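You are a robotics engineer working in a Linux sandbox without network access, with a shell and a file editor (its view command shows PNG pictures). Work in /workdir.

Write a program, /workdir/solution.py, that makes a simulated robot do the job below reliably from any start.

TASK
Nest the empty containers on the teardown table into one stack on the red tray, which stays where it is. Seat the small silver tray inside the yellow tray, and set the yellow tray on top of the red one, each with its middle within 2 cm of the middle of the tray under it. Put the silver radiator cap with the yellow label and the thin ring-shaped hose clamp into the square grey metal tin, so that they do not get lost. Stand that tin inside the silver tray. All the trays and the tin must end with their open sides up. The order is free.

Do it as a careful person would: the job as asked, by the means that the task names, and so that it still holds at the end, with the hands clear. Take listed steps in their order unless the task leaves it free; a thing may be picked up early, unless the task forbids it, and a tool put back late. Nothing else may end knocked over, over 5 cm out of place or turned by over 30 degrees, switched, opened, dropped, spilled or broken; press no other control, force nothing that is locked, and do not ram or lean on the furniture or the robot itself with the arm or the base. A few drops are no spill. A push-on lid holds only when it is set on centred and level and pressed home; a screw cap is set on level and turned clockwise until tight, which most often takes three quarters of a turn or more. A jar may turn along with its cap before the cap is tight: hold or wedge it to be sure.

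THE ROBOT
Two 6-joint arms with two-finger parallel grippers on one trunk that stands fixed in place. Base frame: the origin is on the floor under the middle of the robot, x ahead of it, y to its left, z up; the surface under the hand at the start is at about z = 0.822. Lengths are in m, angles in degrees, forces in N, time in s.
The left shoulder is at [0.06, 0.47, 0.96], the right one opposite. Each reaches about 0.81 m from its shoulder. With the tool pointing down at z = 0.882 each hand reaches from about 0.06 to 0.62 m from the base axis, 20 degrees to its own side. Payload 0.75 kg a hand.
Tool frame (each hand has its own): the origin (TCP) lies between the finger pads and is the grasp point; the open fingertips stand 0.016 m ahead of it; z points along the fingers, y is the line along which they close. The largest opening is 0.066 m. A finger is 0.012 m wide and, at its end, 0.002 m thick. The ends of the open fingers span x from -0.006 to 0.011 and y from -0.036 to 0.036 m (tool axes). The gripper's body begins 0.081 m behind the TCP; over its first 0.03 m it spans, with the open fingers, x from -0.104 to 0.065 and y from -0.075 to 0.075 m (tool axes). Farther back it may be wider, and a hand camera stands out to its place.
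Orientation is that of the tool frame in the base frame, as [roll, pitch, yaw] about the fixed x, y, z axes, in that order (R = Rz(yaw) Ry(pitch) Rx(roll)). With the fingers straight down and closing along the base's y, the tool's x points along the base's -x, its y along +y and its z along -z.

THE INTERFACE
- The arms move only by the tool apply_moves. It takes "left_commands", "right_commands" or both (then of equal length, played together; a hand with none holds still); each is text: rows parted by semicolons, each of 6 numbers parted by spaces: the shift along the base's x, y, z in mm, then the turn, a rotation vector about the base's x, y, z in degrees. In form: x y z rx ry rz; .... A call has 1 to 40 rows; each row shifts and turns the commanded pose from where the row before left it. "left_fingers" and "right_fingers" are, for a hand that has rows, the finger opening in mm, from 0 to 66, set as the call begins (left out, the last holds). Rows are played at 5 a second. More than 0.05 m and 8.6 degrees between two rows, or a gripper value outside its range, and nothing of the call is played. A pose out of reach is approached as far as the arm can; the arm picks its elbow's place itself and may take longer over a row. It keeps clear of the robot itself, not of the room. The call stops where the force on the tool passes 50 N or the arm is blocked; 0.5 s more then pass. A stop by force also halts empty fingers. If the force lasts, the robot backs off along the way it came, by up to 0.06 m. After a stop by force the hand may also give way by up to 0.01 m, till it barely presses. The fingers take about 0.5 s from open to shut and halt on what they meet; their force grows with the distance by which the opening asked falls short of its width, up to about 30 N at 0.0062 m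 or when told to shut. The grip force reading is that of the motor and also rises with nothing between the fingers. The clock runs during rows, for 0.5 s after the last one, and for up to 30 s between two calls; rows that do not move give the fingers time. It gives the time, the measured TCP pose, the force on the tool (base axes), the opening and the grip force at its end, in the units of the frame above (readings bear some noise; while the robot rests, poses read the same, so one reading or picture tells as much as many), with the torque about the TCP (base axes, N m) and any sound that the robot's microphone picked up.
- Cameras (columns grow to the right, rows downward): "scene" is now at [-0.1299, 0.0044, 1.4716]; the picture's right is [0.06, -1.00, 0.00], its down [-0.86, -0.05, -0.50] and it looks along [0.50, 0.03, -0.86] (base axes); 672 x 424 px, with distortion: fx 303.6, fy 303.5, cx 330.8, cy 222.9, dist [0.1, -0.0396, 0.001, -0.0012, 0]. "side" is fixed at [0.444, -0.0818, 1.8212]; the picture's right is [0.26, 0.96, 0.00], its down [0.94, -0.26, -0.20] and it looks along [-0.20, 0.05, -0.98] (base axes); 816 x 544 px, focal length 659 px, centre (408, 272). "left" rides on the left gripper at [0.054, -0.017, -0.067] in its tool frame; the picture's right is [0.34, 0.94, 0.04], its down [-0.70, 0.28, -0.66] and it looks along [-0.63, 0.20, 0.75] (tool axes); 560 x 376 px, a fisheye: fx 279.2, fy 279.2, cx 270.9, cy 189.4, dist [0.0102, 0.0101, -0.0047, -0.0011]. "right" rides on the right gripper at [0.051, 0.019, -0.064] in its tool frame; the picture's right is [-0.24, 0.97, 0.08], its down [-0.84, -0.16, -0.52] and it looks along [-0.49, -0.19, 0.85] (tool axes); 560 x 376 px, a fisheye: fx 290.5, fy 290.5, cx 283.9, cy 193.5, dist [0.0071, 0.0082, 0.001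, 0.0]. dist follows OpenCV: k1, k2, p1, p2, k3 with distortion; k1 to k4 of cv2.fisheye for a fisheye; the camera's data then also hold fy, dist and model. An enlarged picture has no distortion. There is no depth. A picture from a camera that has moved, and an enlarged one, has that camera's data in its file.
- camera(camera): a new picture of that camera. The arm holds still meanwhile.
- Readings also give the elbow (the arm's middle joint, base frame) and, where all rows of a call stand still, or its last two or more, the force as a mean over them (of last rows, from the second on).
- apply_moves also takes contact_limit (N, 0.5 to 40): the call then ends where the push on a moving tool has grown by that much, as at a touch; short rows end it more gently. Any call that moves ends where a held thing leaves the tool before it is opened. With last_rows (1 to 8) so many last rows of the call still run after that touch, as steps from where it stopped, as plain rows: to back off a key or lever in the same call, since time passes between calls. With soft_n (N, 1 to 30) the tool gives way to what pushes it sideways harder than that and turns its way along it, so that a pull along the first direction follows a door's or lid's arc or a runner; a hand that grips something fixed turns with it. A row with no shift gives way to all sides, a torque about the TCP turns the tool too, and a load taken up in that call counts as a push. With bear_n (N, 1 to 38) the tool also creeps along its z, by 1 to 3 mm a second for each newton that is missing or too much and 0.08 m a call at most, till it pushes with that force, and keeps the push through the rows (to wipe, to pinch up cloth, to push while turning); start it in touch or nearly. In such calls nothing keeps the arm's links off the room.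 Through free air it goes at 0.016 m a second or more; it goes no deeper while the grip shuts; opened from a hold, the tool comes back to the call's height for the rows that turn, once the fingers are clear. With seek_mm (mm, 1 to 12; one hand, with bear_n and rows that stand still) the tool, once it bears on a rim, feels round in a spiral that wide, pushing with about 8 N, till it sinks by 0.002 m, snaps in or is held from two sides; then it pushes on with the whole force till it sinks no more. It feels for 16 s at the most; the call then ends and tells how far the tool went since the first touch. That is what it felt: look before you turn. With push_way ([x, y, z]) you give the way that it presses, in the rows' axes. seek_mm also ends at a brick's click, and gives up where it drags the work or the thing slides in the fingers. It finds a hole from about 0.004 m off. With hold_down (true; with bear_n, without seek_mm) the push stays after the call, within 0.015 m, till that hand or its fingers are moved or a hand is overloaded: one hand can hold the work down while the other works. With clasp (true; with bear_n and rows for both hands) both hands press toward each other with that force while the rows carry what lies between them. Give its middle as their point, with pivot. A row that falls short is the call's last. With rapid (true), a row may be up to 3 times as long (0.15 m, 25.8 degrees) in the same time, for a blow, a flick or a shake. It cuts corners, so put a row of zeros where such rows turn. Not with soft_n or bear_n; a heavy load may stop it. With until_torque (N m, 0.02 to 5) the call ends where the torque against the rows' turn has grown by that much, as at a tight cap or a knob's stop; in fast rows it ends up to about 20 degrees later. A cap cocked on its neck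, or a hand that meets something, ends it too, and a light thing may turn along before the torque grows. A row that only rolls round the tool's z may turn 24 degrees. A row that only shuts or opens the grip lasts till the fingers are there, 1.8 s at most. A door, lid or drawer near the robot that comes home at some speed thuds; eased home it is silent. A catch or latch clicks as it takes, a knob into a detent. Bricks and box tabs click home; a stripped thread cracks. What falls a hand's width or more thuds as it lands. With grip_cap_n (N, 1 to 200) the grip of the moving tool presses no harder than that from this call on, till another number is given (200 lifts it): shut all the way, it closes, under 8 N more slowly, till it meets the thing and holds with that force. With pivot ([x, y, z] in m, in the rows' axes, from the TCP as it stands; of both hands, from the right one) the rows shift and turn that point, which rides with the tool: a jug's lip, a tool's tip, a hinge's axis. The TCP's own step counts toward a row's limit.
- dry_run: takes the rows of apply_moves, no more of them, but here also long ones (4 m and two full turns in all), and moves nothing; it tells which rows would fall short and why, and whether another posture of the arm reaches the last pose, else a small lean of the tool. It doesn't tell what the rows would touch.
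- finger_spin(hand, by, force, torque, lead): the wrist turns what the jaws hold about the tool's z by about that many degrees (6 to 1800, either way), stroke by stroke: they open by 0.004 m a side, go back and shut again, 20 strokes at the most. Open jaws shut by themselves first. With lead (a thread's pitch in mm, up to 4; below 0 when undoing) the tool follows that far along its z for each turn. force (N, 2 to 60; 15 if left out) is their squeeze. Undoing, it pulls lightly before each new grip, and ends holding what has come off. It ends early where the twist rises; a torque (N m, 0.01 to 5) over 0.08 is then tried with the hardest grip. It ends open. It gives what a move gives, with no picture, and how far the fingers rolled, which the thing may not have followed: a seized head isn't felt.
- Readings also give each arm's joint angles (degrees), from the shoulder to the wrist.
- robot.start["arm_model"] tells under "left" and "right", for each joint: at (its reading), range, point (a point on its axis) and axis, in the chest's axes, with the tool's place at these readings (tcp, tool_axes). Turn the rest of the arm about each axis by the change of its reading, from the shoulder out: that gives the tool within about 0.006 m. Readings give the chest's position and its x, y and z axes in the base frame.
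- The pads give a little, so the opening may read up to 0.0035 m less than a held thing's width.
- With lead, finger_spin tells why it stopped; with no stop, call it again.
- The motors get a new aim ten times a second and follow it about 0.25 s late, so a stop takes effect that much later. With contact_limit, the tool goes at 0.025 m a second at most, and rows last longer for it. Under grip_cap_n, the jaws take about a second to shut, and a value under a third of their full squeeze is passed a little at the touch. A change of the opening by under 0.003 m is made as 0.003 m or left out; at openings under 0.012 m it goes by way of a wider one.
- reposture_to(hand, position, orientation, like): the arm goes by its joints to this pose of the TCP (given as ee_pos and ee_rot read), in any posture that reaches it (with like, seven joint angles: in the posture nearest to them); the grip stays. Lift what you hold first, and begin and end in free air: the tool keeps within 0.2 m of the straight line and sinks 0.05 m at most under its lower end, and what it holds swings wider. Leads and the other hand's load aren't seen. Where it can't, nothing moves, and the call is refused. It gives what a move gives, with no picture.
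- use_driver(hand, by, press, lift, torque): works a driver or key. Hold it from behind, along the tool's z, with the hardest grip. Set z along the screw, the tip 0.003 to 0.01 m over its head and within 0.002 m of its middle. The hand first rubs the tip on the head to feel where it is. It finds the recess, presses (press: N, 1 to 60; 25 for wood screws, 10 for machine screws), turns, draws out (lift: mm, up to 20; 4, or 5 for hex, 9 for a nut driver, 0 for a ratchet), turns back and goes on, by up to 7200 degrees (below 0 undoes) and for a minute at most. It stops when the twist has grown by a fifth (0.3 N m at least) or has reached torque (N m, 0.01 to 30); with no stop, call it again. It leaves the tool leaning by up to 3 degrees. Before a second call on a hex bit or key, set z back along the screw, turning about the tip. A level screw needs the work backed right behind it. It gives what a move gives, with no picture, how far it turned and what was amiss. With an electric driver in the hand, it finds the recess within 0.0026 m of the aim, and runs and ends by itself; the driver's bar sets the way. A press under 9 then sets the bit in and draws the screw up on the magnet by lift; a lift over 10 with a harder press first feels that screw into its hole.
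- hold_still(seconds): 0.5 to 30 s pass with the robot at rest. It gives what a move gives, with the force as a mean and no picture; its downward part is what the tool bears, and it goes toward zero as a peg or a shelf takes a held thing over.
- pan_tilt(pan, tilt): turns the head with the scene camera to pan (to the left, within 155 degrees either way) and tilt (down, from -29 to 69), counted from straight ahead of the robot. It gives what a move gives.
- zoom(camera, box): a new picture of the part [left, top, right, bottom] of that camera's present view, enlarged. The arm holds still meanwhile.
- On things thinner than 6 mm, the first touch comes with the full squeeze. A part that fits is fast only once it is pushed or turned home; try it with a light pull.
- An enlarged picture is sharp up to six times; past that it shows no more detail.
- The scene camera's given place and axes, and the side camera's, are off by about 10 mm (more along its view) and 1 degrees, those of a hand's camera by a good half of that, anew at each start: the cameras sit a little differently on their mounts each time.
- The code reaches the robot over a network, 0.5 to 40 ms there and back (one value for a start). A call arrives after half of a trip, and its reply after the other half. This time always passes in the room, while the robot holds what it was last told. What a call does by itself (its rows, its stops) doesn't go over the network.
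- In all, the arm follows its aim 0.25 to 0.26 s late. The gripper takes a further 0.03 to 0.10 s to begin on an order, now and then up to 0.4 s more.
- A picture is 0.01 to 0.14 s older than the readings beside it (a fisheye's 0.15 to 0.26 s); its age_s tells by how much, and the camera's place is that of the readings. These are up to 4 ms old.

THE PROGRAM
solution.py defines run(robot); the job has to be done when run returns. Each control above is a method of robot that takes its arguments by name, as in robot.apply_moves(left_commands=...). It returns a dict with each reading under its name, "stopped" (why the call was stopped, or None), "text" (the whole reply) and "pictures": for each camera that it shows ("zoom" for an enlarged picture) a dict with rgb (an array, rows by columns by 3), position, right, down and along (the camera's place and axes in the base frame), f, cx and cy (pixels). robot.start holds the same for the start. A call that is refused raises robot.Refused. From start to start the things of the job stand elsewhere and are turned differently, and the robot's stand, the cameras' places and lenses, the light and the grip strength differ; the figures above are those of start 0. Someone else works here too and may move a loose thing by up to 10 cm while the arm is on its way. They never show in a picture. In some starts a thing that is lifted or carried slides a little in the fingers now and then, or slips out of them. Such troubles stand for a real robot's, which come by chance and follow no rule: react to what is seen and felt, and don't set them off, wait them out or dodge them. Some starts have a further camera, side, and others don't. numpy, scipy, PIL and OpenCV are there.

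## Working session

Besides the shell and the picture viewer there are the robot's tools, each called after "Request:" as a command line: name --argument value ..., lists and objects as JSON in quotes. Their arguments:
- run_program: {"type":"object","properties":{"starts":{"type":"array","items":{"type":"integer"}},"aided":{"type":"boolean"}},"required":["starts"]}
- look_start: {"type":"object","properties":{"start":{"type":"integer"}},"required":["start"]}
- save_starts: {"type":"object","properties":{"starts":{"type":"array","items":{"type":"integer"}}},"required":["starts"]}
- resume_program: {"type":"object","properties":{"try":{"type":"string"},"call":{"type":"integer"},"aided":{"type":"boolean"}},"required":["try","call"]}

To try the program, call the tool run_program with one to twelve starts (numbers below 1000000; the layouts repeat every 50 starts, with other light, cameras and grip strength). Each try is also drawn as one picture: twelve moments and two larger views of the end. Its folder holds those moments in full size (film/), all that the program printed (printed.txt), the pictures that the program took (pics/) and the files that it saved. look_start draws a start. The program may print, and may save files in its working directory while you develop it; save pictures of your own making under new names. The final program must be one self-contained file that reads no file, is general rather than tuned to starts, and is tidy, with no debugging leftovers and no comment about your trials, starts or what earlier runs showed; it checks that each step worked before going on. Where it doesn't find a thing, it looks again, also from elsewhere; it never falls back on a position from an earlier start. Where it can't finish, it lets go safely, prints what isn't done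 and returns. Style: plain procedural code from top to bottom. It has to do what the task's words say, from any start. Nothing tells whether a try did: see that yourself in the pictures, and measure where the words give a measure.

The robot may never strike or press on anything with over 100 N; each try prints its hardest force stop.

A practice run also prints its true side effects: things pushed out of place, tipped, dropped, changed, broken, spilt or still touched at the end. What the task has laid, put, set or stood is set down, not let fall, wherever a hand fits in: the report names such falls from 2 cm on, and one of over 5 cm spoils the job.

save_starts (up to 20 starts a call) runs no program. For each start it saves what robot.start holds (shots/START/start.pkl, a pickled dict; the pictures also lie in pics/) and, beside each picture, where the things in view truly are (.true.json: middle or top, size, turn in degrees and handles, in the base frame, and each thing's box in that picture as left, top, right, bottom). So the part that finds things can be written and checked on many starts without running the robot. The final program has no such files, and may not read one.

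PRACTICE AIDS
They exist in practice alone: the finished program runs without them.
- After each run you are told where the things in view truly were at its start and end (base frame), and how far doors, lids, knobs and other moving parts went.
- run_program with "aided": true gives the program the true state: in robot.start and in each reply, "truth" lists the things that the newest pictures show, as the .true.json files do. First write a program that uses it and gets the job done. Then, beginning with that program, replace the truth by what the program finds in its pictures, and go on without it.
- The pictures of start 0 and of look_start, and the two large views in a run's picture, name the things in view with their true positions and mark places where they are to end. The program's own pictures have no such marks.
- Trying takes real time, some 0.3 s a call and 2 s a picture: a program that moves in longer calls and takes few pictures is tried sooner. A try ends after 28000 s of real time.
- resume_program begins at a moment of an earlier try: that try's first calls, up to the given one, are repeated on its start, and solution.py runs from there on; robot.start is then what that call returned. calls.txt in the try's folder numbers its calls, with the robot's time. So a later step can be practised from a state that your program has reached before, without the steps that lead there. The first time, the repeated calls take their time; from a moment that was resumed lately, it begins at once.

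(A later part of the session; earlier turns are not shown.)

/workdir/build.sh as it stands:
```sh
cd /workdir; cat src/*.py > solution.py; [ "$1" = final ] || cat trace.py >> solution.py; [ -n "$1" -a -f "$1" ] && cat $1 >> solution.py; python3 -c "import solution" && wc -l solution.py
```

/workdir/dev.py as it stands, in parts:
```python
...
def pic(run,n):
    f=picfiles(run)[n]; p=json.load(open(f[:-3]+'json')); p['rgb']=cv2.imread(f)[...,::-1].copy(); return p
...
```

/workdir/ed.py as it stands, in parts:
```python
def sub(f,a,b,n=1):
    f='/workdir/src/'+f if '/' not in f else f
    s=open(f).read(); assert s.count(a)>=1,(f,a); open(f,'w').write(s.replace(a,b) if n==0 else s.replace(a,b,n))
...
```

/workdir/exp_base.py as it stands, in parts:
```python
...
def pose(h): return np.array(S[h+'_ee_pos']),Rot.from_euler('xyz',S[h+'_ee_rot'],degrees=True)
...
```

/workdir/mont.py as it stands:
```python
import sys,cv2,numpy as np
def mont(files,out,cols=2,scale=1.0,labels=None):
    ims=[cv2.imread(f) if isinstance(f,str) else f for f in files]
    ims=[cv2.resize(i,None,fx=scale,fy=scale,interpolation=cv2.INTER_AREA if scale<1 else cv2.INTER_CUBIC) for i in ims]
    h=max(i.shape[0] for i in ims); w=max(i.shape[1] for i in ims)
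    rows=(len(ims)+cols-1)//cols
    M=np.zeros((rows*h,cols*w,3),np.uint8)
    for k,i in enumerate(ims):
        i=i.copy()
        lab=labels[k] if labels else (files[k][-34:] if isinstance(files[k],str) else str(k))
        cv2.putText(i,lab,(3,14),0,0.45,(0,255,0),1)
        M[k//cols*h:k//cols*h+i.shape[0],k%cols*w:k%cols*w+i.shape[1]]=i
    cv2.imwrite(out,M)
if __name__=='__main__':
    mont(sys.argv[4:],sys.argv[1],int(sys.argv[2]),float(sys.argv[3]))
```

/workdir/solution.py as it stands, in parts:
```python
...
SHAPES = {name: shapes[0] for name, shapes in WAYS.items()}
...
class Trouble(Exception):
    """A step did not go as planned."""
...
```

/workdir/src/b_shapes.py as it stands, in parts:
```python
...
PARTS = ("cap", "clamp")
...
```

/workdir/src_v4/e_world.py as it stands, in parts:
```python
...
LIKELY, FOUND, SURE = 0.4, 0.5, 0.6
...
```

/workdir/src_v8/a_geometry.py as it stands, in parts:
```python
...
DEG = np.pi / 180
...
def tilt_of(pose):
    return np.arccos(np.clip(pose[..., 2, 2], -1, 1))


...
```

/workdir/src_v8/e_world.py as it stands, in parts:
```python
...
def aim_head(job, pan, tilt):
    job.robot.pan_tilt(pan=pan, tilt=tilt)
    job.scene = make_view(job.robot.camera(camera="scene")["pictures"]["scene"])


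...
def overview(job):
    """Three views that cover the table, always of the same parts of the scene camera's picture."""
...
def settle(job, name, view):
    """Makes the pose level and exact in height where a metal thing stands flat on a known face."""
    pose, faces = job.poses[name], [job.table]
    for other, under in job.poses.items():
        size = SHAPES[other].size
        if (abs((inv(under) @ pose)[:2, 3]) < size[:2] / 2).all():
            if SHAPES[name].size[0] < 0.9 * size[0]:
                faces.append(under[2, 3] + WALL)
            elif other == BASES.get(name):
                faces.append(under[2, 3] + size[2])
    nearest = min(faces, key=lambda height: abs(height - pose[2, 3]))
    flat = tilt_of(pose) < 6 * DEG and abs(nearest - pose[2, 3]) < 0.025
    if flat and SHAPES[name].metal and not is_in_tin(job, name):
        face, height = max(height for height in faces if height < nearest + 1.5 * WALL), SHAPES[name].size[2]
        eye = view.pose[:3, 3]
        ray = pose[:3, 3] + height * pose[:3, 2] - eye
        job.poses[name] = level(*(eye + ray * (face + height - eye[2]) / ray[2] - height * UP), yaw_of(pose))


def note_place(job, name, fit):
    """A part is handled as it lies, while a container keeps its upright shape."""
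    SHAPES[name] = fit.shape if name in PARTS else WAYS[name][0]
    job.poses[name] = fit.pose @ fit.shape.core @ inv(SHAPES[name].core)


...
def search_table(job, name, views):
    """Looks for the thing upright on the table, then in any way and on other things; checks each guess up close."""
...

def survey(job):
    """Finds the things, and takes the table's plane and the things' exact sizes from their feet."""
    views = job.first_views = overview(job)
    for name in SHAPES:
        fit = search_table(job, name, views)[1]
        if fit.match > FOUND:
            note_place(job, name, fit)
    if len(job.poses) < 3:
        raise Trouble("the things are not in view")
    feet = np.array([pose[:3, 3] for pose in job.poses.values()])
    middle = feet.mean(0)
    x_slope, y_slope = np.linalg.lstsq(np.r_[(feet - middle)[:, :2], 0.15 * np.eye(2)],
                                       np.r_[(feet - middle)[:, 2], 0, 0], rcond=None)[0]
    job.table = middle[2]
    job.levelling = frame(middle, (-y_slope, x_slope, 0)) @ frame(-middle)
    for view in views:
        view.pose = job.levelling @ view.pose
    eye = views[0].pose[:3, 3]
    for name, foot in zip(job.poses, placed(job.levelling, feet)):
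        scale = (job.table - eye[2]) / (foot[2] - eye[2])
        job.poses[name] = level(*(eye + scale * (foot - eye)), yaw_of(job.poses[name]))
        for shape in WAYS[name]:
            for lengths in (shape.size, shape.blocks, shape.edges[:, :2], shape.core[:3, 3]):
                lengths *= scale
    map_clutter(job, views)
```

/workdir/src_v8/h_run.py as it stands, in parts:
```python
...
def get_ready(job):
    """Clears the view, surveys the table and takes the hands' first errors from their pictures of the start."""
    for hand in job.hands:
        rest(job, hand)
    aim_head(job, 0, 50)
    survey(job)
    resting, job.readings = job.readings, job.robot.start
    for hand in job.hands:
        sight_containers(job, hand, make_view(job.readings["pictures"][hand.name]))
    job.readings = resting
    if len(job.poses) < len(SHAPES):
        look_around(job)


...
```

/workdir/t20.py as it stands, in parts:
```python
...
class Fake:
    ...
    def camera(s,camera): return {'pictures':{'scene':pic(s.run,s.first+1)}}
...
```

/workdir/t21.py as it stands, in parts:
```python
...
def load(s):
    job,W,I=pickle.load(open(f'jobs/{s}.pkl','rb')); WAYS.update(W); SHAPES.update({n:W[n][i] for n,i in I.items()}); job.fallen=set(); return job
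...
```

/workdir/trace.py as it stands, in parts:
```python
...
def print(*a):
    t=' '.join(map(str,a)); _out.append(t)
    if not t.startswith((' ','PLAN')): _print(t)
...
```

```bash
cd /workdir && cp -r src src_v9 && cat > /tmp/e.py <<'EOF'
from ed import *
sub('e_world.py','flat = tilt_of(pose) < 6 * DEG and abs(nearest - pose[2, 3]) < 0.025','flat = tilt_of(pose) < (20 if name in PARTS else 6) * DEG and abs(nearest - pose[2, 3]) < 0.025')
EOF
PYTHONPATH=. python3 /tmp/e.py && sh build.sh && ls runs/027_start154 && grep -v '^    #' runs/027_start154/trace.txt | cut -c1-200 | head -70; sed -n 40,60p runs/027_start154/calls.txt | cut -c1-150
```

```text
1508 solution.py
calls.txt
film
film.png
log.pkl
pics
printed.txt
solution.py
trace.txt
   #2 move left [ -8.5 488.1  34.4] miss [ 0.9  1.8  8.0 -1.4  0.1 -0.2] strain 0.00
   #3 move right [ -54.6 -303.1  -52.9] miss [ 0.1 -0.9  0.7  1.0  0.0  0.2] strain 0.00
  #9 fit red tray    m0.87 w0 [ 422.8 -152.3  818.4] yaw 152.5 tilt 1.1 from guess [-1.7  0.0  1.6  0.2  0.2  0.1]
  #10 fit yellow tray m0.87 w1 [420.0 236.9 807.4] yaw -87.8 tilt 17.4 from guess [ -12.3   -0.4  -17.0  -27.6    2.1 -177.8]
  #11 fit silver tray m0.82 w0 [293.1  55.5 820.6] yaw 85.4 tilt 1.5 from guess [ 1.4  0.1 -2.5  0.3 -0.1  0.2]
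  #12 fit tin         m0.73 w0 [ 400.2 -450.9  807.4] yaw 6.0 tilt 1.2 from guess [ 0.0 -0.3 -0.4  0.1 -0.1  0.1]
  #13 fit cap         m0.69 w0 [ 291.1 -314.2  812.8] yaw 8.0 tilt 1.1 from guess [ 4.3 -3.6 -7.5  0.3 -0.5  0.4]
  #14 fit clamp       m0.79 w0 [ 264.2 -208.7  815.3] yaw -6.7 tilt 0.9 from guess [ 1.0 -0.7 -2.5  0.6 -0.5 -1.8]
PLAN cap right -> tin lean 0 cost 0.1 carry 44-102 grip [ 4.4  0.0 27.0] goal [ 398.5 -449.5  861.6] yaw 51 0s
   #15 move right [  40.7  255.6 -116.3] miss [-1.7 -1.3  0.7 -0.7 -0.2 -0.1] strain 0.00
   #17 move right [  5.4   2.5 -91.0] miss [-1.5  0.4  0.1  0.2 -0.0 -0.1] strain 0.00
   #19 move right [  1.2  -0.4 -30.7] miss [-0.3 -1.6 -0.6 -0.3 -0.0  0.1] strain 0.00
   #21 move right [  0.4   1.6 -22.6] miss [ 0.8  0.5  0.8 -0.0  0.1  0.1] strain 0.00
    TEXT 24 stopped in row 9 (right hand): the held thing left the tool; the commanded pose is now the measured one ['stopped in row 9 (right hand): the held thing left the tool; the commanded pose is
stopped in row 9 (right hand): the held thing left the tool; the commanded pose is now the measured one
   #26 move right [  0.0   0.0 110.0] miss [ 0.5  0.2 -3.8 -0.3  0.3  0.1] strain 0.00
   #27 move right [ -33.6 -266.8  112.3] miss [1.7 0.2 1.3 0.8 0.2 0.0] strain 0.00
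  #28 fit tin         m0.74 w0 [ 398.9 -449.8  816.2] yaw 6.0 tilt 1.6 from guess [ 0.3 -0.4 -0.4 -1.1 -1.2  0.1]
  #29 fit silver tray m0.82 w0 [293.0  55.6 816.5] yaw 85.4 tilt 0.5 from guess [ 0.0 -0.0 -0.0  0.1 -0.5 -0.0]
  #30 fit yellow tray m0.87 w0 [431.4 237.0 816.5] yaw -87.8 tilt 0.4 from guess [ 0.0  0.0 -0.0 -0.2  0.4  0.0]
  #31 fit red tray    m0.87 w0 [ 424.4 -152.8  816.6] yaw 152.5 tilt 0.2 from guess [-0.1  0.0  0.1 -0.2  0.0  0.0]
  #32 fit clamp       m0.80 w0 [ 264.8 -209.0  816.0] yaw -6.8 tilt 0.8 from guess [ 0.4 -0.2 -0.5 -0.5 -0.6 -0.1]
  #33 fit cap         m0.69 w0 [ 282.9 -295.6  819.9] yaw 17.6 tilt 0.6 from guess [ -5.1  18.9 -33.4  -0.3  -0.7   9.8]
  #37 fit cap         m0.72 w0 [ 286.3 -298.1  815.0] yaw 18.3 tilt 1.5 from guess [ 1.4 -1.5 -2.6 -0.4 -0.4  0.7]
PLAN cap right -> tin lean 0 cost 1.1 carry 44-102 grip [ 4.4  0.0 27.0] goal [ 397.1 -448.2  861.6] yaw 51 1s
   #38 move right [  27.3  284.3 -109.8] miss [-0.6 -0.1  0.8 -0.5 -0.8 -0.1] strain 0.00
   #40 move right [  1.1  -0.1 -94.2] miss [-0.9 -0.1  1.0  0.3 -0.1 -0.0] strain 0.00
   #42 move right [  0.8  -0.1 -32.1] miss [ 0.0 -0.0  1.3  0.1  0.1 -0.2] strain 0.00
   #44 move right [  0.4  -0.2 -24.5] miss [-0.3 -1.0 -0.4 -0.0 -0.1  0.1] strain 0.00
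    TEXT 47 stopped in row 11 (right hand): the held thing left the tool; the commanded pose is now the measured one ['stopped in row 11 (right hand): the held thing left the tool; the commanded pose 
stopped in row 11 (right hand): the held thing left the tool; the commanded pose is now the measured one
   #49 move right [  0.0   0.0 107.2] miss [ 0.1 -0.2 -3.6 -0.5  0.4 -0.1] strain 0.00
   #50 move right [ -27.7 -283.3  112.0] miss [ 1.3  1.4  2.5  1.3 -0.3 -0.1] strain 0.00
  #51 fit tin         m0.73 w0 [ 398.8 -449.7  816.3] yaw 6.1 tilt 1.7 from guess [ 1.7 -1.6 -0.3 -1.2 -1.2 -0.0]
  #52 fit silver tray m0.82 w0 [293.0  55.6 816.6] yaw 85.3 tilt 0.5 from guess [ 0.3  0.0 -0.0  0.1 -0.5 -0.0]
  #53 fit yellow tray m0.87 w1 [419.8 236.5 799.1] yaw -87.8 tilt 17.4 from guess [-11.7  -0.5 -17.4  -0.7  17.0  -0.0]
  #54 fit red tray    m0.87 w0 [ 424.4 -152.8  816.6] yaw 152.5 tilt 0.2 from guess [ 0.0 -0.0 -0.0 -0.0  0.0  0.0]
  #55 fit clamp       m0.80 w0 [ 264.7 -209.0  816.1] yaw -6.8 tilt 0.8 from guess [ 0.4 -0.3 -0.5 -0.5 -0.6 -0.1]
  #56 fit cap         m0.37 w0 [ 286.8 -330.7  847.3] yaw 14.7 tilt 4.8 from guess [  3.3 -32.6 -10.1  -1.2   3.5  -3.5]
  #60 fit cap         m0.43 w1 [ 318.9 -355.3  812.5] yaw 14.1 tilt 2.5 from guess [ 15.0 -13.0 -13.9   1.0   3.1 -13.9]
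  #61 fit cap         m0.52 w1 [ 322.6 -360.5  803.6] yaw -160.9 tilt 7.3 from guess [-2.6 -0.1 -0.4 -1.1  6.2 -4.3]
  #62 fit cap         m0.48 w1 [ 314.1 -352.3  818.8] yaw -166.2 tilt 4.6 from guess [  8.5 -10.0 -16.9  -1.9   4.2 -10.8]
  #63 fit cap         m0.44 w1 [ 301.1 -339.3  841.2] yaw 13.4 tilt 1.8 from guess [ 17.5 -17.0 -29.4  -0.4   1.6   1.6]
  #64 fit cap         m0.37 w1 [ 294.9 -333.5  851.8] yaw 24.7 tilt 0.8 from guess [  38.3  -24.0  -35.8   -5.0   -7.9 -156.7]
  #65 fit cap         m0.39 w1 [ 297.3 -336.1  846.4] yaw -167.6 tilt 3.1 from guess [ 46.4 -11.9 -12.6   1.1   2.8  -5.1]
    unsettled cap
no plan for cap
PLAN clamp right -> tin lean 0 cost 0.6 carry 72-102 grip [ 4.4  0.0 19.0] goal [ 397.0 -448.1  861.6] yaw -39 0s
   #66 move right [   7.4  369.4 -110.9] miss [ 0.7 -1.0 -0.7 -1.8 -0.3  0.3] strain 0.00
   #68 move right [   0.6   -0.4 -106.8] miss [-1.0 -0.6  0.2  0.2  0.1 -0.1] strain 0.00
   #70 move right [  1.3   1.4 -32.2] miss [-0.4 -0.6  0.3  0.0 -0.0 -0.3] strain 0.00
   #72 move right [  0.2   1.1 -17.4] miss [-0.6  0.5 -0.3  0.1 -0.4  0.4] strain 0.00
   #75 move right [ 0.0  0.0 72.3] miss [-0.9 -1.6 -4.0 -0.8  0.6 -0.0] strain 0.00
   #77 move right [ 132.6 -240.7   33.7] miss [-0.3  3.8  1.1  0.8 -0.0 -0.2] strain 0.00
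    load cla over base [  3.8   4.1 103.7] tilt 0.7 TRUE [  7.0   2.0 103.0] tilt 2
   #79 move right [ -3.8  -3.9 -21.9] miss [ 1.3 -1.2  2.0 -0.1 -0.4  0.3] strain 0.00
    load cla over base [ 1.4 -0.9 83.6] tilt 0.4 TRUE [ 5.0 -4.0 83.0] tilt 1
   #81 move right [ -3.0   2.7 -43.6] miss [-1.5  0.3 -0.7 -0.1  0.1  0.1] strain 0.00
    load cla over base [-3.2  0.9 38.6] tilt 0.2 TRUE [ 0.0 -1.0 39.0] tilt 0
   #84 move right [  0.0   0.0 117.8] miss [ 1.2  0.5 -2.9 -0.1  0.6  0.0] strain 0.00
   #86 move right [-139.0 -132.7  110.3] miss [ 0.4 -0.6  1.0  2.1  0.4 -0.6] strain 0.00
  #87 fit tin         m0.74 w0 [ 397.4 -450.0  816.3] yaw 6.7 tilt 1.6 from guess [ 0.3 -1.9 -0.3 -1.1 -1.2  0.6]
  #88 fit silver tray m0.82 w0 [293.0  55.6 816.6] yaw 85.3 tilt 0.5 from guess [ 0.2  0.0  0.0  0.1 -0.5  0.0]
  #89 fit yellow tray m0.87 w0 [431.5 237.0 816.5] yaw -87.8 tilt 0.4 from guess [ 0.1  0.0 -0.1 -0.0 -0.0 -0.0]
  #90 fit red tray    m0.87 w0 [ 424.5 -152.8  816.6] yaw 152.5 tilt 0.2 from guess [ 0.0 -0.0 -0.0 -0.0 -0.0 -0.0]
  #91 fit cap         m0.54 w1 [ 322.2 -360.6  803.9] yaw -162.2 tilt 7.9 from guess [-0.4 -0.1  0.3 -0.5  0.5 -1.3]
    unsettled cap
no plan for cap
PLAN yellow tray left -> None lean 14 cost 5.3 carry 60-72 grip [-98.0   0.4  27.6] goal [425.7  96.2 816.6] yaw -91 14s
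   #92 move left [ 159.6 -191.7 -125.4] miss [-1.3  0.8 -8.1  0.7  1.5  0.1] strain 0.00
40 140.9 s apply_moves
41 140.9 s camera
42 143.8 s apply_moves
43 143.8 s camera
44 146.3 s apply_moves
45 146.4 s camera
46 148.3 s apply_moves
47 151.4 s apply_moves
48 152.7 s apply_moves
49 157.7 s apply_moves
50 164.4 s apply_moves
51 164.4 s zoom
52 165.9 s zoom
53 168.0 s zoom
54 169.4 s zoom
55 170.1 s zoom
56 170.8 s zoom
57 172.1 s zoom
58 172.1 s zoom
59 172.2 s zoom
60 172.9 s zoom
```

Request:
run_program --starts '[154,103]' --aided true

```text
start 154: the program ran to its end; ended at 513 s after 259 calls; force stops 0; side effects: none; picture: runs/028_start154/film.png
truly, at the start (base frame, m): bolt tray middle [0.308, 0.043, 0.826], turned -95.0 degrees; sorting tray middle [0.449, 0.223, 0.832], turned -89.0 degrees; parts tray middle [0.436, -0.166, 0.832], turned -28.0 degrees; radiator cap middle [0.301, -0.326, 0.825], turned 7.0 degrees; screw tin middle [0.404, -0.46, 0.847], turned 5.0 degrees; hose clamp middle [0.28, -0.222, 0.818], turned -11.0 degrees; fitted oil filter middle [0.6, -0.284, 0.902], turned -109.0 degrees; piston tray middle [0.61, 0.138, 0.827], turned -94.0 degrees; oil filter housing middle [0.6, -0.284, 0.835], turned -109.0 degrees
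truly, at the end (base frame, m): bolt tray middle [0.437, -0.17, 0.87], turned -18.0 degrees; sorting tray middle [0.437, -0.166, 0.872], turned 162.0 degrees; parts tray middle [0.436, -0.166, 0.832], turned -28.0 degrees; radiator cap middle [0.437, -0.174, 0.877], turned 27.0 degrees; screw tin middle [0.438, -0.172, 0.895], turned -18.0 degrees; hose clamp middle [0.44, -0.174, 0.894], turned -61.0 degrees; camshaft middle [0.234, -0.823, 0.836], turned -94.0 degrees; wiring harness middle [0.282, -0.863, 0.85], turned -94.0 degrees; valve spring middle [0.536, 0.371, 0.838], turned -148.0 degrees; wiring harness middle [0.571, -0.597, 0.839], turned -120.0 degrees; rocker arm middle [0.576, 0.467, 0.822], turned -119.0 degrees; timing cover middle [0.468, -0.829, 0.857], turned -119.0 degrees; valve lifter middle [0.611, 0.623, 0.825], turned 44.0 degrees; flange bolt middle [0.627, 0.5, 0.818], turned -179.0 degrees; flange bolt middle [0.632, 0.443, 0.818], turned -60.0 degrees
Done.
calls 259 pictures 145 cpu 144

start 103: the program ran to its end; ended at 510 s after 262 calls; force stops 0; side effects: none; picture: runs/028_start103/film.png
truly, at the start (base frame, m): bolt tray middle [0.344, 0.199, 0.835], turned -92.0 degrees; sorting tray middle [0.482, 0.217, 0.841], turned -92.0 degrees; parts tray middle [0.465, -0.1, 0.841], turned -119.0 degrees; radiator cap middle [0.336, -0.343, 0.833], turned -172.0 degrees; screw tin middle [0.473, -0.337, 0.856], turned -77.0 degrees; hose clamp middle [0.328, -0.077, 0.827], turned 168.0 degrees; fitted oil filter middle [0.627, -0.228, 0.911], turned -132.0 degrees; oil filter housing middle [0.627, -0.228, 0.844], turned -132.0 degrees
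truly, at the end (base frame, m): bolt tray middle [0.47, -0.099, 0.879], turned -109.0 degrees; sorting tray middle [0.468, -0.099, 0.881], turned -108.0 degrees; parts tray middle [0.465, -0.1, 0.841], turned -119.0 degrees; radiator cap middle [0.472, -0.098, 0.885], turned 123.0 degrees; screw tin middle [0.468, -0.102, 0.904], turned -110.0 degrees; hose clamp middle [0.463, -0.093, 0.902], turned 117.0 degrees; camshaft middle [0.303, -0.76, 0.845], turned -91.0 degrees; wiring harness middle [0.353, -0.798, 0.858], turned -91.0 degrees; valve spring middle [0.575, 0.466, 0.847], turned -172.0 degrees; rocker arm middle [0.578, 0.547, 0.831], turned -116.0 degrees; timing cover middle [0.513, -0.773, 0.866], turned -111.0 degrees; wiring harness middle [0.604, -0.544, 0.848], turned -72.0 degrees; relay middle [0.631, 0.448, 0.839], turned 163.0 degrees
Done.
calls 262 pictures 145 cpu 145
```

```bash
cd /workdir && cat runs/028_start154/printed.txt runs/028_start103/printed.txt; cat inj_cap.py | head -40
```

```text
Done.
calls 259 pictures 145 cpu 144
Done.
calls 262 pictures 145 cpu 145

WAYS["cap"][0].tips = 8 * MM
_np = next_plan
def next_plan(job):
    p = _np(job)
    if not p or p.name not in PARTS: raise KeyboardInterrupt
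    return p
```

Request:
resume_program --try "027_start154" --call 50 --aided true

```text
start 154: the program ran to its end; ended at 164 s after 0 calls; force stops 0; side effects: none; picture: runs/029_start154/film.png
truly, at the start (base frame, m): bolt tray middle [0.308, 0.043, 0.826], turned -95.0 degrees; sorting tray middle [0.449, 0.223, 0.832], turned -89.0 degrees; parts tray middle [0.436, -0.166, 0.832], turned -28.0 degrees; radiator cap middle [0.301, -0.326, 0.825], turned 7.0 degrees; screw tin middle [0.404, -0.46, 0.847], turned 5.0 degrees; hose clamp middle [0.28, -0.222, 0.818], turned -11.0 degrees; fitted oil filter middle [0.6, -0.284, 0.902], turned -109.0 degrees; piston tray middle [0.61, 0.138, 0.827], turned -94.0 degrees; oil filter housing middle [0.6, -0.284, 0.835], turned -109.0 degrees
truly, at the end (base frame, m): bolt tray middle [0.308, 0.043, 0.826], turned -95.0 degrees; sorting tray middle [0.449, 0.223, 0.832], turned -89.0 degrees; parts tray middle [0.436, -0.166, 0.832], turned -28.0 degrees; radiator cap middle [0.326, -0.366, 0.823], turned 18.0 degrees; screw tin middle [0.404, -0.46, 0.847], turned 5.0 degrees; hose clamp middle [0.28, -0.222, 0.818], turned -11.0 degrees; camshaft middle [0.234, -0.823, 0.836], turned -94.0 degrees; wiring harness middle [0.282, -0.863, 0.85], turned -94.0 degrees; wiring harness middle [0.571, -0.597, 0.839], turned -120.0 degrees; valve spring middle [0.536, 0.371, 0.838], turned -148.0 degrees; timing cover middle [0.468, -0.829, 0.857], turned -119.0 degrees; rocker arm middle [0.576, 0.467, 0.822], turned -119.0 degrees; valve lifter middle [0.611, 0.623, 0.825], turned 44.0 degrees
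CRASH Traceback (most recent call last):
  File "solution.py", line 1503, in run
    try: _run(_Rec(robot))
         ~~~~^^^^^^^^^^^^^
  File "solution.py", line 1413, in run
    hands=[make_hand(robot.start, name) for name in ("left", "right")])
           ~~~~~~~~~^^^^^^^^^^^^^^^^^^^
  File "solution.py", line 1020, in make_hand
    view = make_view(start["pictures"][name])
                     ~~~~~~~~~~~~~~~~~^^^^^^
KeyError: 'left'

calls 0 pictures 0 cpu 0
```

```bash
cd /workdir && cat > inj_resume.py <<'EOF'

_run0 = _run
def _run(robot):
    r = robot.apply_moves(right_commands="0 0 0 0 0 0; 0 0 0 0 0 0; 0 0 0 0 0 0", right_fingers=66)
    s = {**robot.start, **r}
    s["pictures"] = {n: robot.camera(camera=n)["pictures"][n] for n in ("left", "right")}
    robot.start = s
    _run0(robot)
_np = next_plan
def next_plan(job):
    p = _np(job)
    if not p or p.name not in PARTS: raise KeyboardInterrupt
    return p
EOF
sh build.sh inj_resume.py
```

```text
1521 solution.py
```

Request:
resume_program --try "027_start154" --call 50 --aided true

```text
start 154: the program ran to its end; ended at 324 s after 51 calls; force stops 0; side effects: none; picture: runs/030_start154/film.png
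truly, at the start (base frame, m): bolt tray middle [0.308, 0.043, 0.826], turned -95.0 degrees; sorting tray middle [0.449, 0.223, 0.832], turned -89.0 degrees; parts tray middle [0.436, -0.166, 0.832], turned -28.0 degrees; radiator cap middle [0.301, -0.326, 0.825], turned 7.0 degrees; screw tin middle [0.404, -0.46, 0.847], turned 5.0 degrees; hose clamp middle [0.28, -0.222, 0.818], turned -11.0 degrees; fitted oil filter middle [0.6, -0.284, 0.902], turned -109.0 degrees; piston tray middle [0.61, 0.138, 0.827], turned -94.0 degrees; oil filter housing middle [0.6, -0.284, 0.835], turned -109.0 degrees
truly, at the end (base frame, m): bolt tray middle [0.308, 0.043, 0.826], turned -95.0 degrees; sorting tray middle [0.449, 0.223, 0.832], turned -89.0 degrees; parts tray middle [0.436, -0.166, 0.832], turned -28.0 degrees; radiator cap middle [0.326, -0.366, 0.823], turned 18.0 degrees; screw tin middle [0.404, -0.457, 0.847], turned 5.0 degrees; hose clamp middle [0.415, -0.474, 0.822], turned -19.0 degrees; camshaft middle [0.234, -0.823, 0.836], turned -94.0 degrees; wiring harness middle [0.282, -0.863, 0.85], turned -94.0 degrees; wiring harness middle [0.571, -0.597, 0.839], turned -120.0 degrees; valve spring middle [0.536, 0.371, 0.838], turned -148.0 degrees; timing cover middle [0.468, -0.829, 0.857], turned -119.0 degrees; rocker arm middle [0.576, 0.467, 0.822], turned -119.0 degrees; valve lifter middle [0.611, 0.623, 0.825], turned 44.0 degrees
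no plan for cap
no plan for cap
calls 51 pictures 35 cpu 194
```

```bash
cd /workdir && grep -v '^    #' runs/030_start154/trace.txt | cut -c1-200 | head -70; cat dev.py
```

```text
   #4 move left [-0.7 -1.6 -8.0] miss [ 1.3  0.1 -0.6 -0.2  0.2 -0.2] strain 0.00
   #5 move right [-10.9   9.5   1.5] miss [-0.4 -0.4  4.7 -0.3 -0.8  0.1] strain 0.00
  #11 fit red tray    m0.87 w0 [ 422.8 -152.3  818.4] yaw 152.5 tilt 1.1 from guess [-1.8  0.1  1.7  0.2  0.2  0.1]
  #12 fit yellow tray m0.87 w2 [431.0 246.7 804.5] yaw 92.1 tilt 14.1 from guess [ -1.2   9.4 -19.9  13.1   0.6   0.0]
  #13 fit silver tray m0.82 w0 [293.1  55.5 820.6] yaw 85.4 tilt 1.5 from guess [ 1.3  0.1 -2.5  0.3 -0.1  0.2]
  #14 fit tin         m0.73 w0 [ 400.3 -451.0  807.3] yaw 6.1 tilt 1.2 from guess [ 0.1 -0.4 -0.5  0.0 -0.1  0.1]
  #15 fit cap         m0.43 w3 [800.7 648.8 815.0] yaw 150.4 tilt 7.0 from guess [-12.0  -5.0  -1.3   4.3   6.4  94.1]
  #16 fit cap         m0.47 w2 [ 644.5 -301.4  810.5] yaw 98.4 tilt 9.7 from guess [-10.0  -4.6  -7.1   9.5   1.0  25.2]
  #17 fit cap         m0.39 w2 [646.4 400.5 805.2] yaw 109.4 tilt 8.2 from guess [  0.7  -1.7  -6.2  -8.4  -0.3 -67.5]
  #18 fit cap         m0.43 w0 [ 282.2 -217.9  770.8] yaw 167.4 tilt 3.2 from guess [ 13.2  -6.1 -22.7   2.6   1.0  -1.3]
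  #19 fit cap         m0.49 w2 [684.6 316.4 823.1] yaw 83.5 tilt 1.5 from guess [ 17.5  -2.8   0.0   1.5  -0.6 -38.9]
  #20 fit cap         m0.53 w2 [762.5 620.4 867.5] yaw 99.6 tilt 13.6 from guess [-2.2 -1.4  3.0  3.4 -1.4 -2.7]
  #21 fit cap         m0.45 w2 [812.9 656.2 830.3] yaw 98.3 tilt 7.0 from guess [ -8.7  -1.3   6.9   1.5   3.0 -10.7]
  #22 fit cap         m0.44 w2 [717.3 584.0 899.3] yaw 86.1 tilt 11.5 from guess [  4.3   0.4  -1.4  -3.1  -1.5 -15.7]
  #23 fit cap         m0.53 w1 [ 321.9 -359.7  799.6] yaw -161.3 tilt 7.2 from guess [-0.6 -1.6 -3.6 -0.4  6.2 -4.3]
  #24 fit cap         m0.46 w2 [ 600.9 -272.9  856.0] yaw 58.2 tilt 7.3 from guess [  4.5  -4.4   1.2  -6.1  -4.9 -35.7]
  #25 fit clamp       m0.79 w0 [ 264.3 -208.7  815.2] yaw -6.7 tilt 0.9 from guess [ 0.9 -0.6 -2.3  0.6 -0.5 -1.6]
no plan for cap
PLAN clamp right -> tin lean 0 cost 0.6 carry 72-102 grip [ 4.4  0.0 19.0] goal [ 399.4 -450.9  870.7] yaw -39 0s
   #26 move right [  13.1  366.7 -120.2] miss [-0.3 -0.4 -2.3 -1.7 -0.1  0.1] strain 0.00
   #28 move right [   9.1   -8.2 -102.2] miss [-1.1 -0.3  1.2  0.3  0.0  0.1] strain 0.00
   #30 move right [ -0.5   2.4 -32.9] miss [-0.2  0.5 -0.8  0.1 -0.2 -0.0] strain 0.00
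   #32 move right [  0.1   0.1 -16.6] miss [-0.4 -0.4  0.9  0.0 -0.0 -0.1] strain 0.00
   #35 move right [ 0.0  0.0 71.9] miss [-1.2 -1.1 -4.5 -0.5  0.5  0.4] strain 0.00
   #37 move right [ 133.9 -241.4   35.0] miss [-0.9  3.1  1.7  0.6 -0.3 -0.3] strain 0.00
    load cla over base [  3.6   1.9 104.5] tilt 0.5 TRUE [  7.0   0.0 104.0] tilt 1
   #39 move right [ -3.4  -1.8 -22.5] miss [ 2.4 -1.3  2.2 -0.2 -0.4 -0.2] strain 0.00
    load cla over base [ 2.8 -0.8 83.7] tilt 0.4 TRUE [ 6.0 -3.0 84.0] tilt 1
   #41 move right [ -4.3   2.3 -45.7] miss [-1.3  2.8 -0.3  0.3 -0.2  0.1] strain 0.00
    load cla over base [-3.0  3.7 37.3] tilt 0.3 TRUE [ 0.0  2.0 38.0] tilt 1
   #44 move right [  0.0   0.0 117.5] miss [ 0.7 -0.2 -3.9 -0.1  0.8 -0.1] strain 0.00
   #46 move right [-139.5 -129.5  100.5] miss [ 3.3 -2.2  5.2  1.3 -0.3 -0.1] strain 0.00
  #47 fit tin         m0.73 w0 [ 399.4 -448.7  825.1] yaw 5.7 tilt 2.3 from guess [ 0.1  2.2 -0.5 -1.8  1.4 -0.3]
  #48 fit silver tray m0.82 w0 [293.2  55.5 825.4] yaw 85.4 tilt 2.1 from guess [ 0.2  0.1 -0.3 -0.6  2.0 -0.0]
  #49 fit yellow tray m0.87 w0 [425.0 234.2 825.6] yaw 92.2 tilt 3.1 from guess [ 0.1  0.1 -0.1 -0.9  3.0 -0.0]
  #50 fit red tray    m0.87 w0 [ 421.8 -152.2  825.7] yaw 152.5 tilt 2.8 from guess [-0.0  0.0  0.0 -0.9  2.6 -0.0]
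  #51 fit cap         m0.54 w2 [770.1 625.2 825.8] yaw 97.6 tilt 9.1 from guess [-0.3 -0.8  0.1  6.0 -6.8 -2.3]
no plan for cap
PLAN yellow tray left -> None lean 21 cost 6.0 carry 60-77 grip [96.8  1.6 27.5] goal [423.6  77.5 825.7] yaw 85 13s
calls 51 pictures 35 cpu 194
import glob,pickle,sys,time
for f in sorted(glob.glob('/workdir/src/*.py')): exec(compile(open(f).read(),f,'exec'))
from mont import mont
np.set_printoptions(precision=1,suppress=True,linewidth=200,floatmode='fixed')
NM={'parts tray':'red tray','sorting tray':'yellow tray','bolt tray':'silver tray','screw tin':'tin','radiator cap':'cap','hose clamp':'clamp'}
MN={v:k for k,v in NM.items()}
def tpose(t):
    P=level(t['centre'][0],t['centre'][1],t['foot_top_z'][0],t['yaw']*DEG)
    if t['tilt']: P[2,3]=t['centre'][2]-t['size'][2]/2
    return P@frame([-0.004,0,0]) if t['name']=='hose clamp' else P
def draw(view,shape,pose,bodies=(),col=(0,255,0),im=None):
    if im is None: im=np.uint8(view.image[...,::-1]).copy()
    e=visible_edges(view,shape,pose,bodies)
    if len(e):
        m,r,n=drawn_edges(view,e,pose)
        for a,b in zip(m-0.5*r,m+0.5*r): cv2.line(im,tuple((a*16).astype(int)),tuple((b*16).astype(int)),col,1,cv2.LINE_AA,4)
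    return im
def spose(S,h):
    P=frame(S[h+'_ee_pos']); P[:3,:3]=Rotation.from_euler('xyz',S[h+'_ee_rot'],degrees=True).as_matrix(); return P
U=np.r_[[1/MM]*3,[1/DEG]*3]
import json,os
def picfiles(run):
    calls=[int(l.split()[0]) for l in open(f'/workdir/runs/{run}/calls.txt') if l.split()[3] in('camera','zoom')]
    fs=sorted([f for f in glob.glob(f'/workdir/runs/{run}/pics/*.png') if '/000_' not in f],key=lambda f:int(os.path.basename(f).split('_')[0]))
    return dict(zip(calls[-len(fs):] if len(fs)<len(calls) else calls,fs))
def pic(run,n):
    f=picfiles(run)[n]; p=json.load(open(f[:-3]+'json')); p['rgb']=cv2.imread(f)[...,::-1].copy(); return p
def show(items,cols=3,scale=0.8,out='v/a.png'):
    ims=[];labs=[]
    for run,ns in items:
        F=pickle.load(open(f'runs/{run}/log.pkl','rb'))['fits'] if os.path.exists(f'runs/{run}/log.pkl') else []
        for n in ns:
            im=pic(run,n)['rgb'][...,::-1].copy()
            for f in F:
                if f['n']==n and f['px'] is not None and (f['kind']=='close' or not any(g['n']==n and g['kind']=='close' for g in F)):
                    m,r=f['px']
                    for a,b in zip(m-0.4*r,m+0.4*r): cv2.line(im,tuple((a*16).astype(int)),tuple((b*16).astype(int)),(0,255,0) if f['match']>0.5 else (255,0,255),1,cv2.LINE_AA,4)
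            ims.append(im); labs.append(f'{run} #{n}')
    mont(ims,out,cols,scale,labs)
```

```bash
cd /workdir && cat > /tmp/v.py <<'EOF'
from dev import *
run='030_start154'
F=pickle.load(open(f'runs/{run}/log.pkl','rb'))['fits']
im=pic(run,23)['rgb'][...,::-1].copy()
f=[f for f in F if f['n']==23 and f['kind']=='close'][-1]
m,r=f['px']; c=m.mean(0).astype(int); s=70;k=6
a=cv2.resize(im[c[1]-s:c[1]+s,c[0]-s:c[0]+s],None,fx=k,fy=k,interpolation=cv2.INTER_CUBIC); b=a.copy()
for p,q in zip(m-0.5*r,m+0.5*r):
    cv2.line(b,tuple((((p-c+s+0.5)*k-0.5)*16).astype(int)),tuple((((q-c+s+0.5)*k-0.5)*16).astype(int)),(0,255,0),1,cv2.LINE_AA,4)
cv2.imwrite('v/a.png',np.hstack([a,b])); print(im.shape,len(m))
EOF
OMP_NUM_THREADS=1 PYTHONPATH=. python3 /tmp/v.py; grep -l "fit cap.*w1" runs/*/trace.txt | head -40; grep -h "in tin cap" runs/02*/trace.txt | awk '{print $6}' | sort | uniq -c
```

```text
runs/010_start1/trace.txt
runs/010_start17/trace.txt
runs/010_start3/trace.txt
runs/010_start5/trace.txt
runs/010_start7/trace.txt
runs/012_start22/trace.txt
runs/013_start23/trace.txt
runs/013_start26/trace.txt
runs/015_start12/trace.txt
runs/018_start53/trace.txt
runs/019_start107/trace.txt
runs/019_start109/trace.txt
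runs/019_start57/trace.txt
runs/020_start101/trace.txt
runs/020_start103/trace.txt
runs/020_start106/trace.txt
runs/020_start107/trace.txt
runs/020_start118/trace.txt
runs/021_start23/trace.txt
runs/025_start30/trace.txt
runs/027_start130/trace.txt
runs/027_start154/trace.txt
runs/030_start154/trace.txt
     44 w0
      1 w2
      2 w3
      1 w4Traceback (most recent call last):
  File "/tmp/v.py", line 1, in <module>
    from dev import *
  File "/workdir/dev.py", line 2, in <module>
    for f in sorted(glob.glob('/workdir/src/*.py')): exec(compile(open(f).read(),f,'exec'))
                                                     ~~~~^^^^^^^^^^^^^^^^^^^^^^^^^^^^^^^^^^
  File "/workdir/src/a_geometry.py", line 12, in <module>
    import cv2
ModuleNotFoundError: No module named 'cv2'
```

View /workdir/v/a.png

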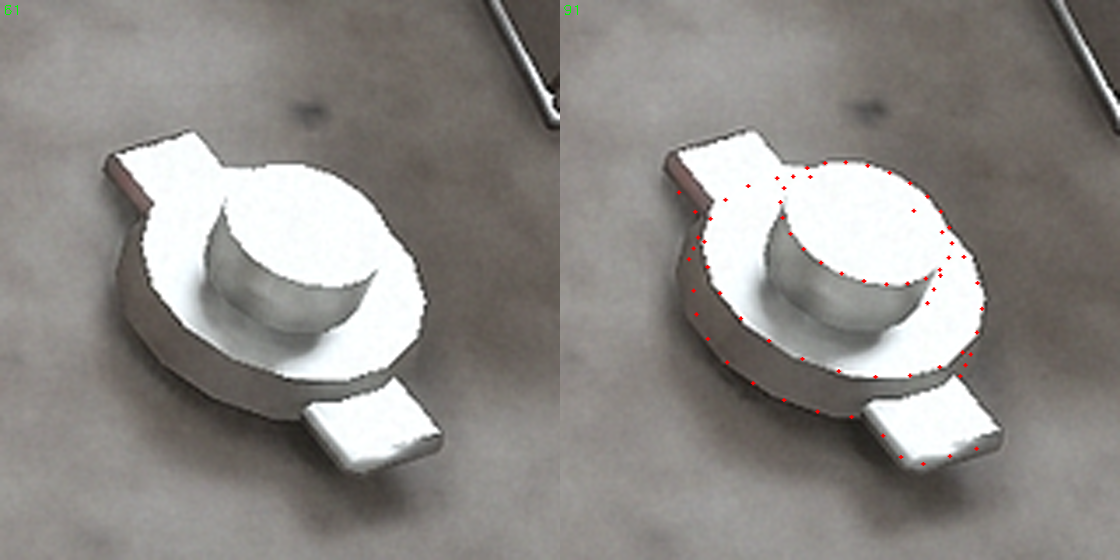

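```bash
cd /workdir && echo 'WAYS["cap"] = WAYS["cap"][:2]' >> inj_resume.py && sh build.sh inj_resume.py
```

```text
1522 solution.py
```

Request:
resume_program --try "027_start154" --call 50 --aided true

```text
start 154: the program ran to its end; ended at 377 s after 85 calls; force stops 0; side effects: none; picture: runs/031_start154/film.png
truly, at the start (base frame, m): bolt tray middle [0.308, 0.043, 0.826], turned -95.0 degrees; sorting tray middle [0.449, 0.223, 0.832], turned -89.0 degrees; parts tray middle [0.436, -0.166, 0.832], turned -28.0 degrees; radiator cap middle [0.301, -0.326, 0.825], turned 7.0 degrees; screw tin middle [0.404, -0.46, 0.847], turned 5.0 degrees; hose clamp middle [0.28, -0.222, 0.818], turned -11.0 degrees; fitted oil filter middle [0.6, -0.284, 0.902], turned -109.0 degrees; piston tray middle [0.61, 0.138, 0.827], turned -94.0 degrees; oil filter housing middle [0.6, -0.284, 0.835], turned -109.0 degrees
truly, at the end (base frame, m): bolt tray middle [0.308, 0.043, 0.826], turned -95.0 degrees; sorting tray middle [0.449, 0.223, 0.832], turned -89.0 degrees; parts tray middle [0.436, -0.166, 0.832], turned -28.0 degrees; radiator cap middle [0.403, -0.463, 0.827], turned 47.0 degrees; screw tin middle [0.405, -0.461, 0.847], turned 5.0 degrees; hose clamp middle [0.417, -0.447, 0.839], turned -51.0 degrees; camshaft middle [0.234, -0.823, 0.836], turned -94.0 degrees; wiring harness middle [0.282, -0.863, 0.85], turned -94.0 degrees; valve spring middle [0.536, 0.371, 0.838], turned -148.0 degrees; wiring harness middle [0.571, -0.597, 0.839], turned -120.0 degrees; rocker arm middle [0.576, 0.467, 0.822], turned -119.0 degrees; timing cover middle [0.468, -0.829, 0.857], turned -119.0 degrees; valve lifter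 middle [0.611, 0.623, 0.825], turned 44.0 degrees
calls 85 pictures 57 cpu 134
```

```bash
cd /workdir && cat > /tmp/e.py <<'EOF'
from ed import *
sub('e_world.py','''    views = job.first_views = overview(job)
    for name in SHAPES:
        fit = search_table(job, name, views)[1]
        if fit.match > FOUND:
            note_place(job, name, fit)
    if len(job.poses) < 3:
        raise Trouble("the things are not in view")
    feet =''','''    views = job.first_views = find_things(job)
    feet =''')
sub('e_world.py','''def survey(job):
''','''def find_things(job):
    """Turns the head till enough of the things show to tell the table's plane; returns the views of them."""
    for pan, tilt in ((0, 50), (-10, 58), (10, 42)):
        aim_head(job, pan, tilt)
        views, job.poses = overview(job), {}
        for name in SHAPES:
            fit = search_table(job, name, views)[1]
            if fit.match > FOUND:
                note_place(job, name, fit)
        if len(job.poses) >= 3:
            return views
    raise Trouble("the things are not in view")


def survey(job):
''')
sub('h_run.py','''    aim_head(job, 0, 50)
''','')
EOF
PYTHONPATH=. python3 /tmp/e.py && sh build.sh final && awk 'length>120' solution.py; diff -r src src_v9; grep -n "open(\|truth\|pickle" solution.py; python3 -m pyflakes solution.py 2>&1 | head
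```

```text
1433 solution.py
diff -r src/e_world.py src_v9/e_world.py
69c69
<     flat = tilt_of(pose) < (20 if name in PARTS else 6) * DEG and abs(nearest - pose[2, 3]) < 0.025
---
>     flat = tilt_of(pose) < 6 * DEG and abs(nearest - pose[2, 3]) < 0.025
168,181d167
< def find_things(job):
<     """Turns the head till enough of the things show to tell the table's plane; returns the views of them."""
<     for pan, tilt in ((0, 50), (-10, 58), (10, 42)):
<         aim_head(job, pan, tilt)
<         views, job.poses = overview(job), {}
<         for name in SHAPES:
<             fit = search_table(job, name, views)[1]
<             if fit.match > FOUND:
<                 note_place(job, name, fit)
<         if len(job.poses) >= 3:
<             return views
<     raise Trouble("the things are not in view")
< 
< 
184c170,176
<     views = job.first_views = find_things(job)
---
>     views = job.first_views = overview(job)
>     for name in SHAPES:
>         fit = search_table(job, name, views)[1]
>         if fit.match > FOUND:
>             note_place(job, name, fit)
>     if len(job.poses) < 3:
>         raise Trouble("the things are not in view")
diff -r src/h_run.py src_v9/h_run.py
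73a74
>     aim_head(job, 0, 50)
python3.13: No module named pyflakes
```

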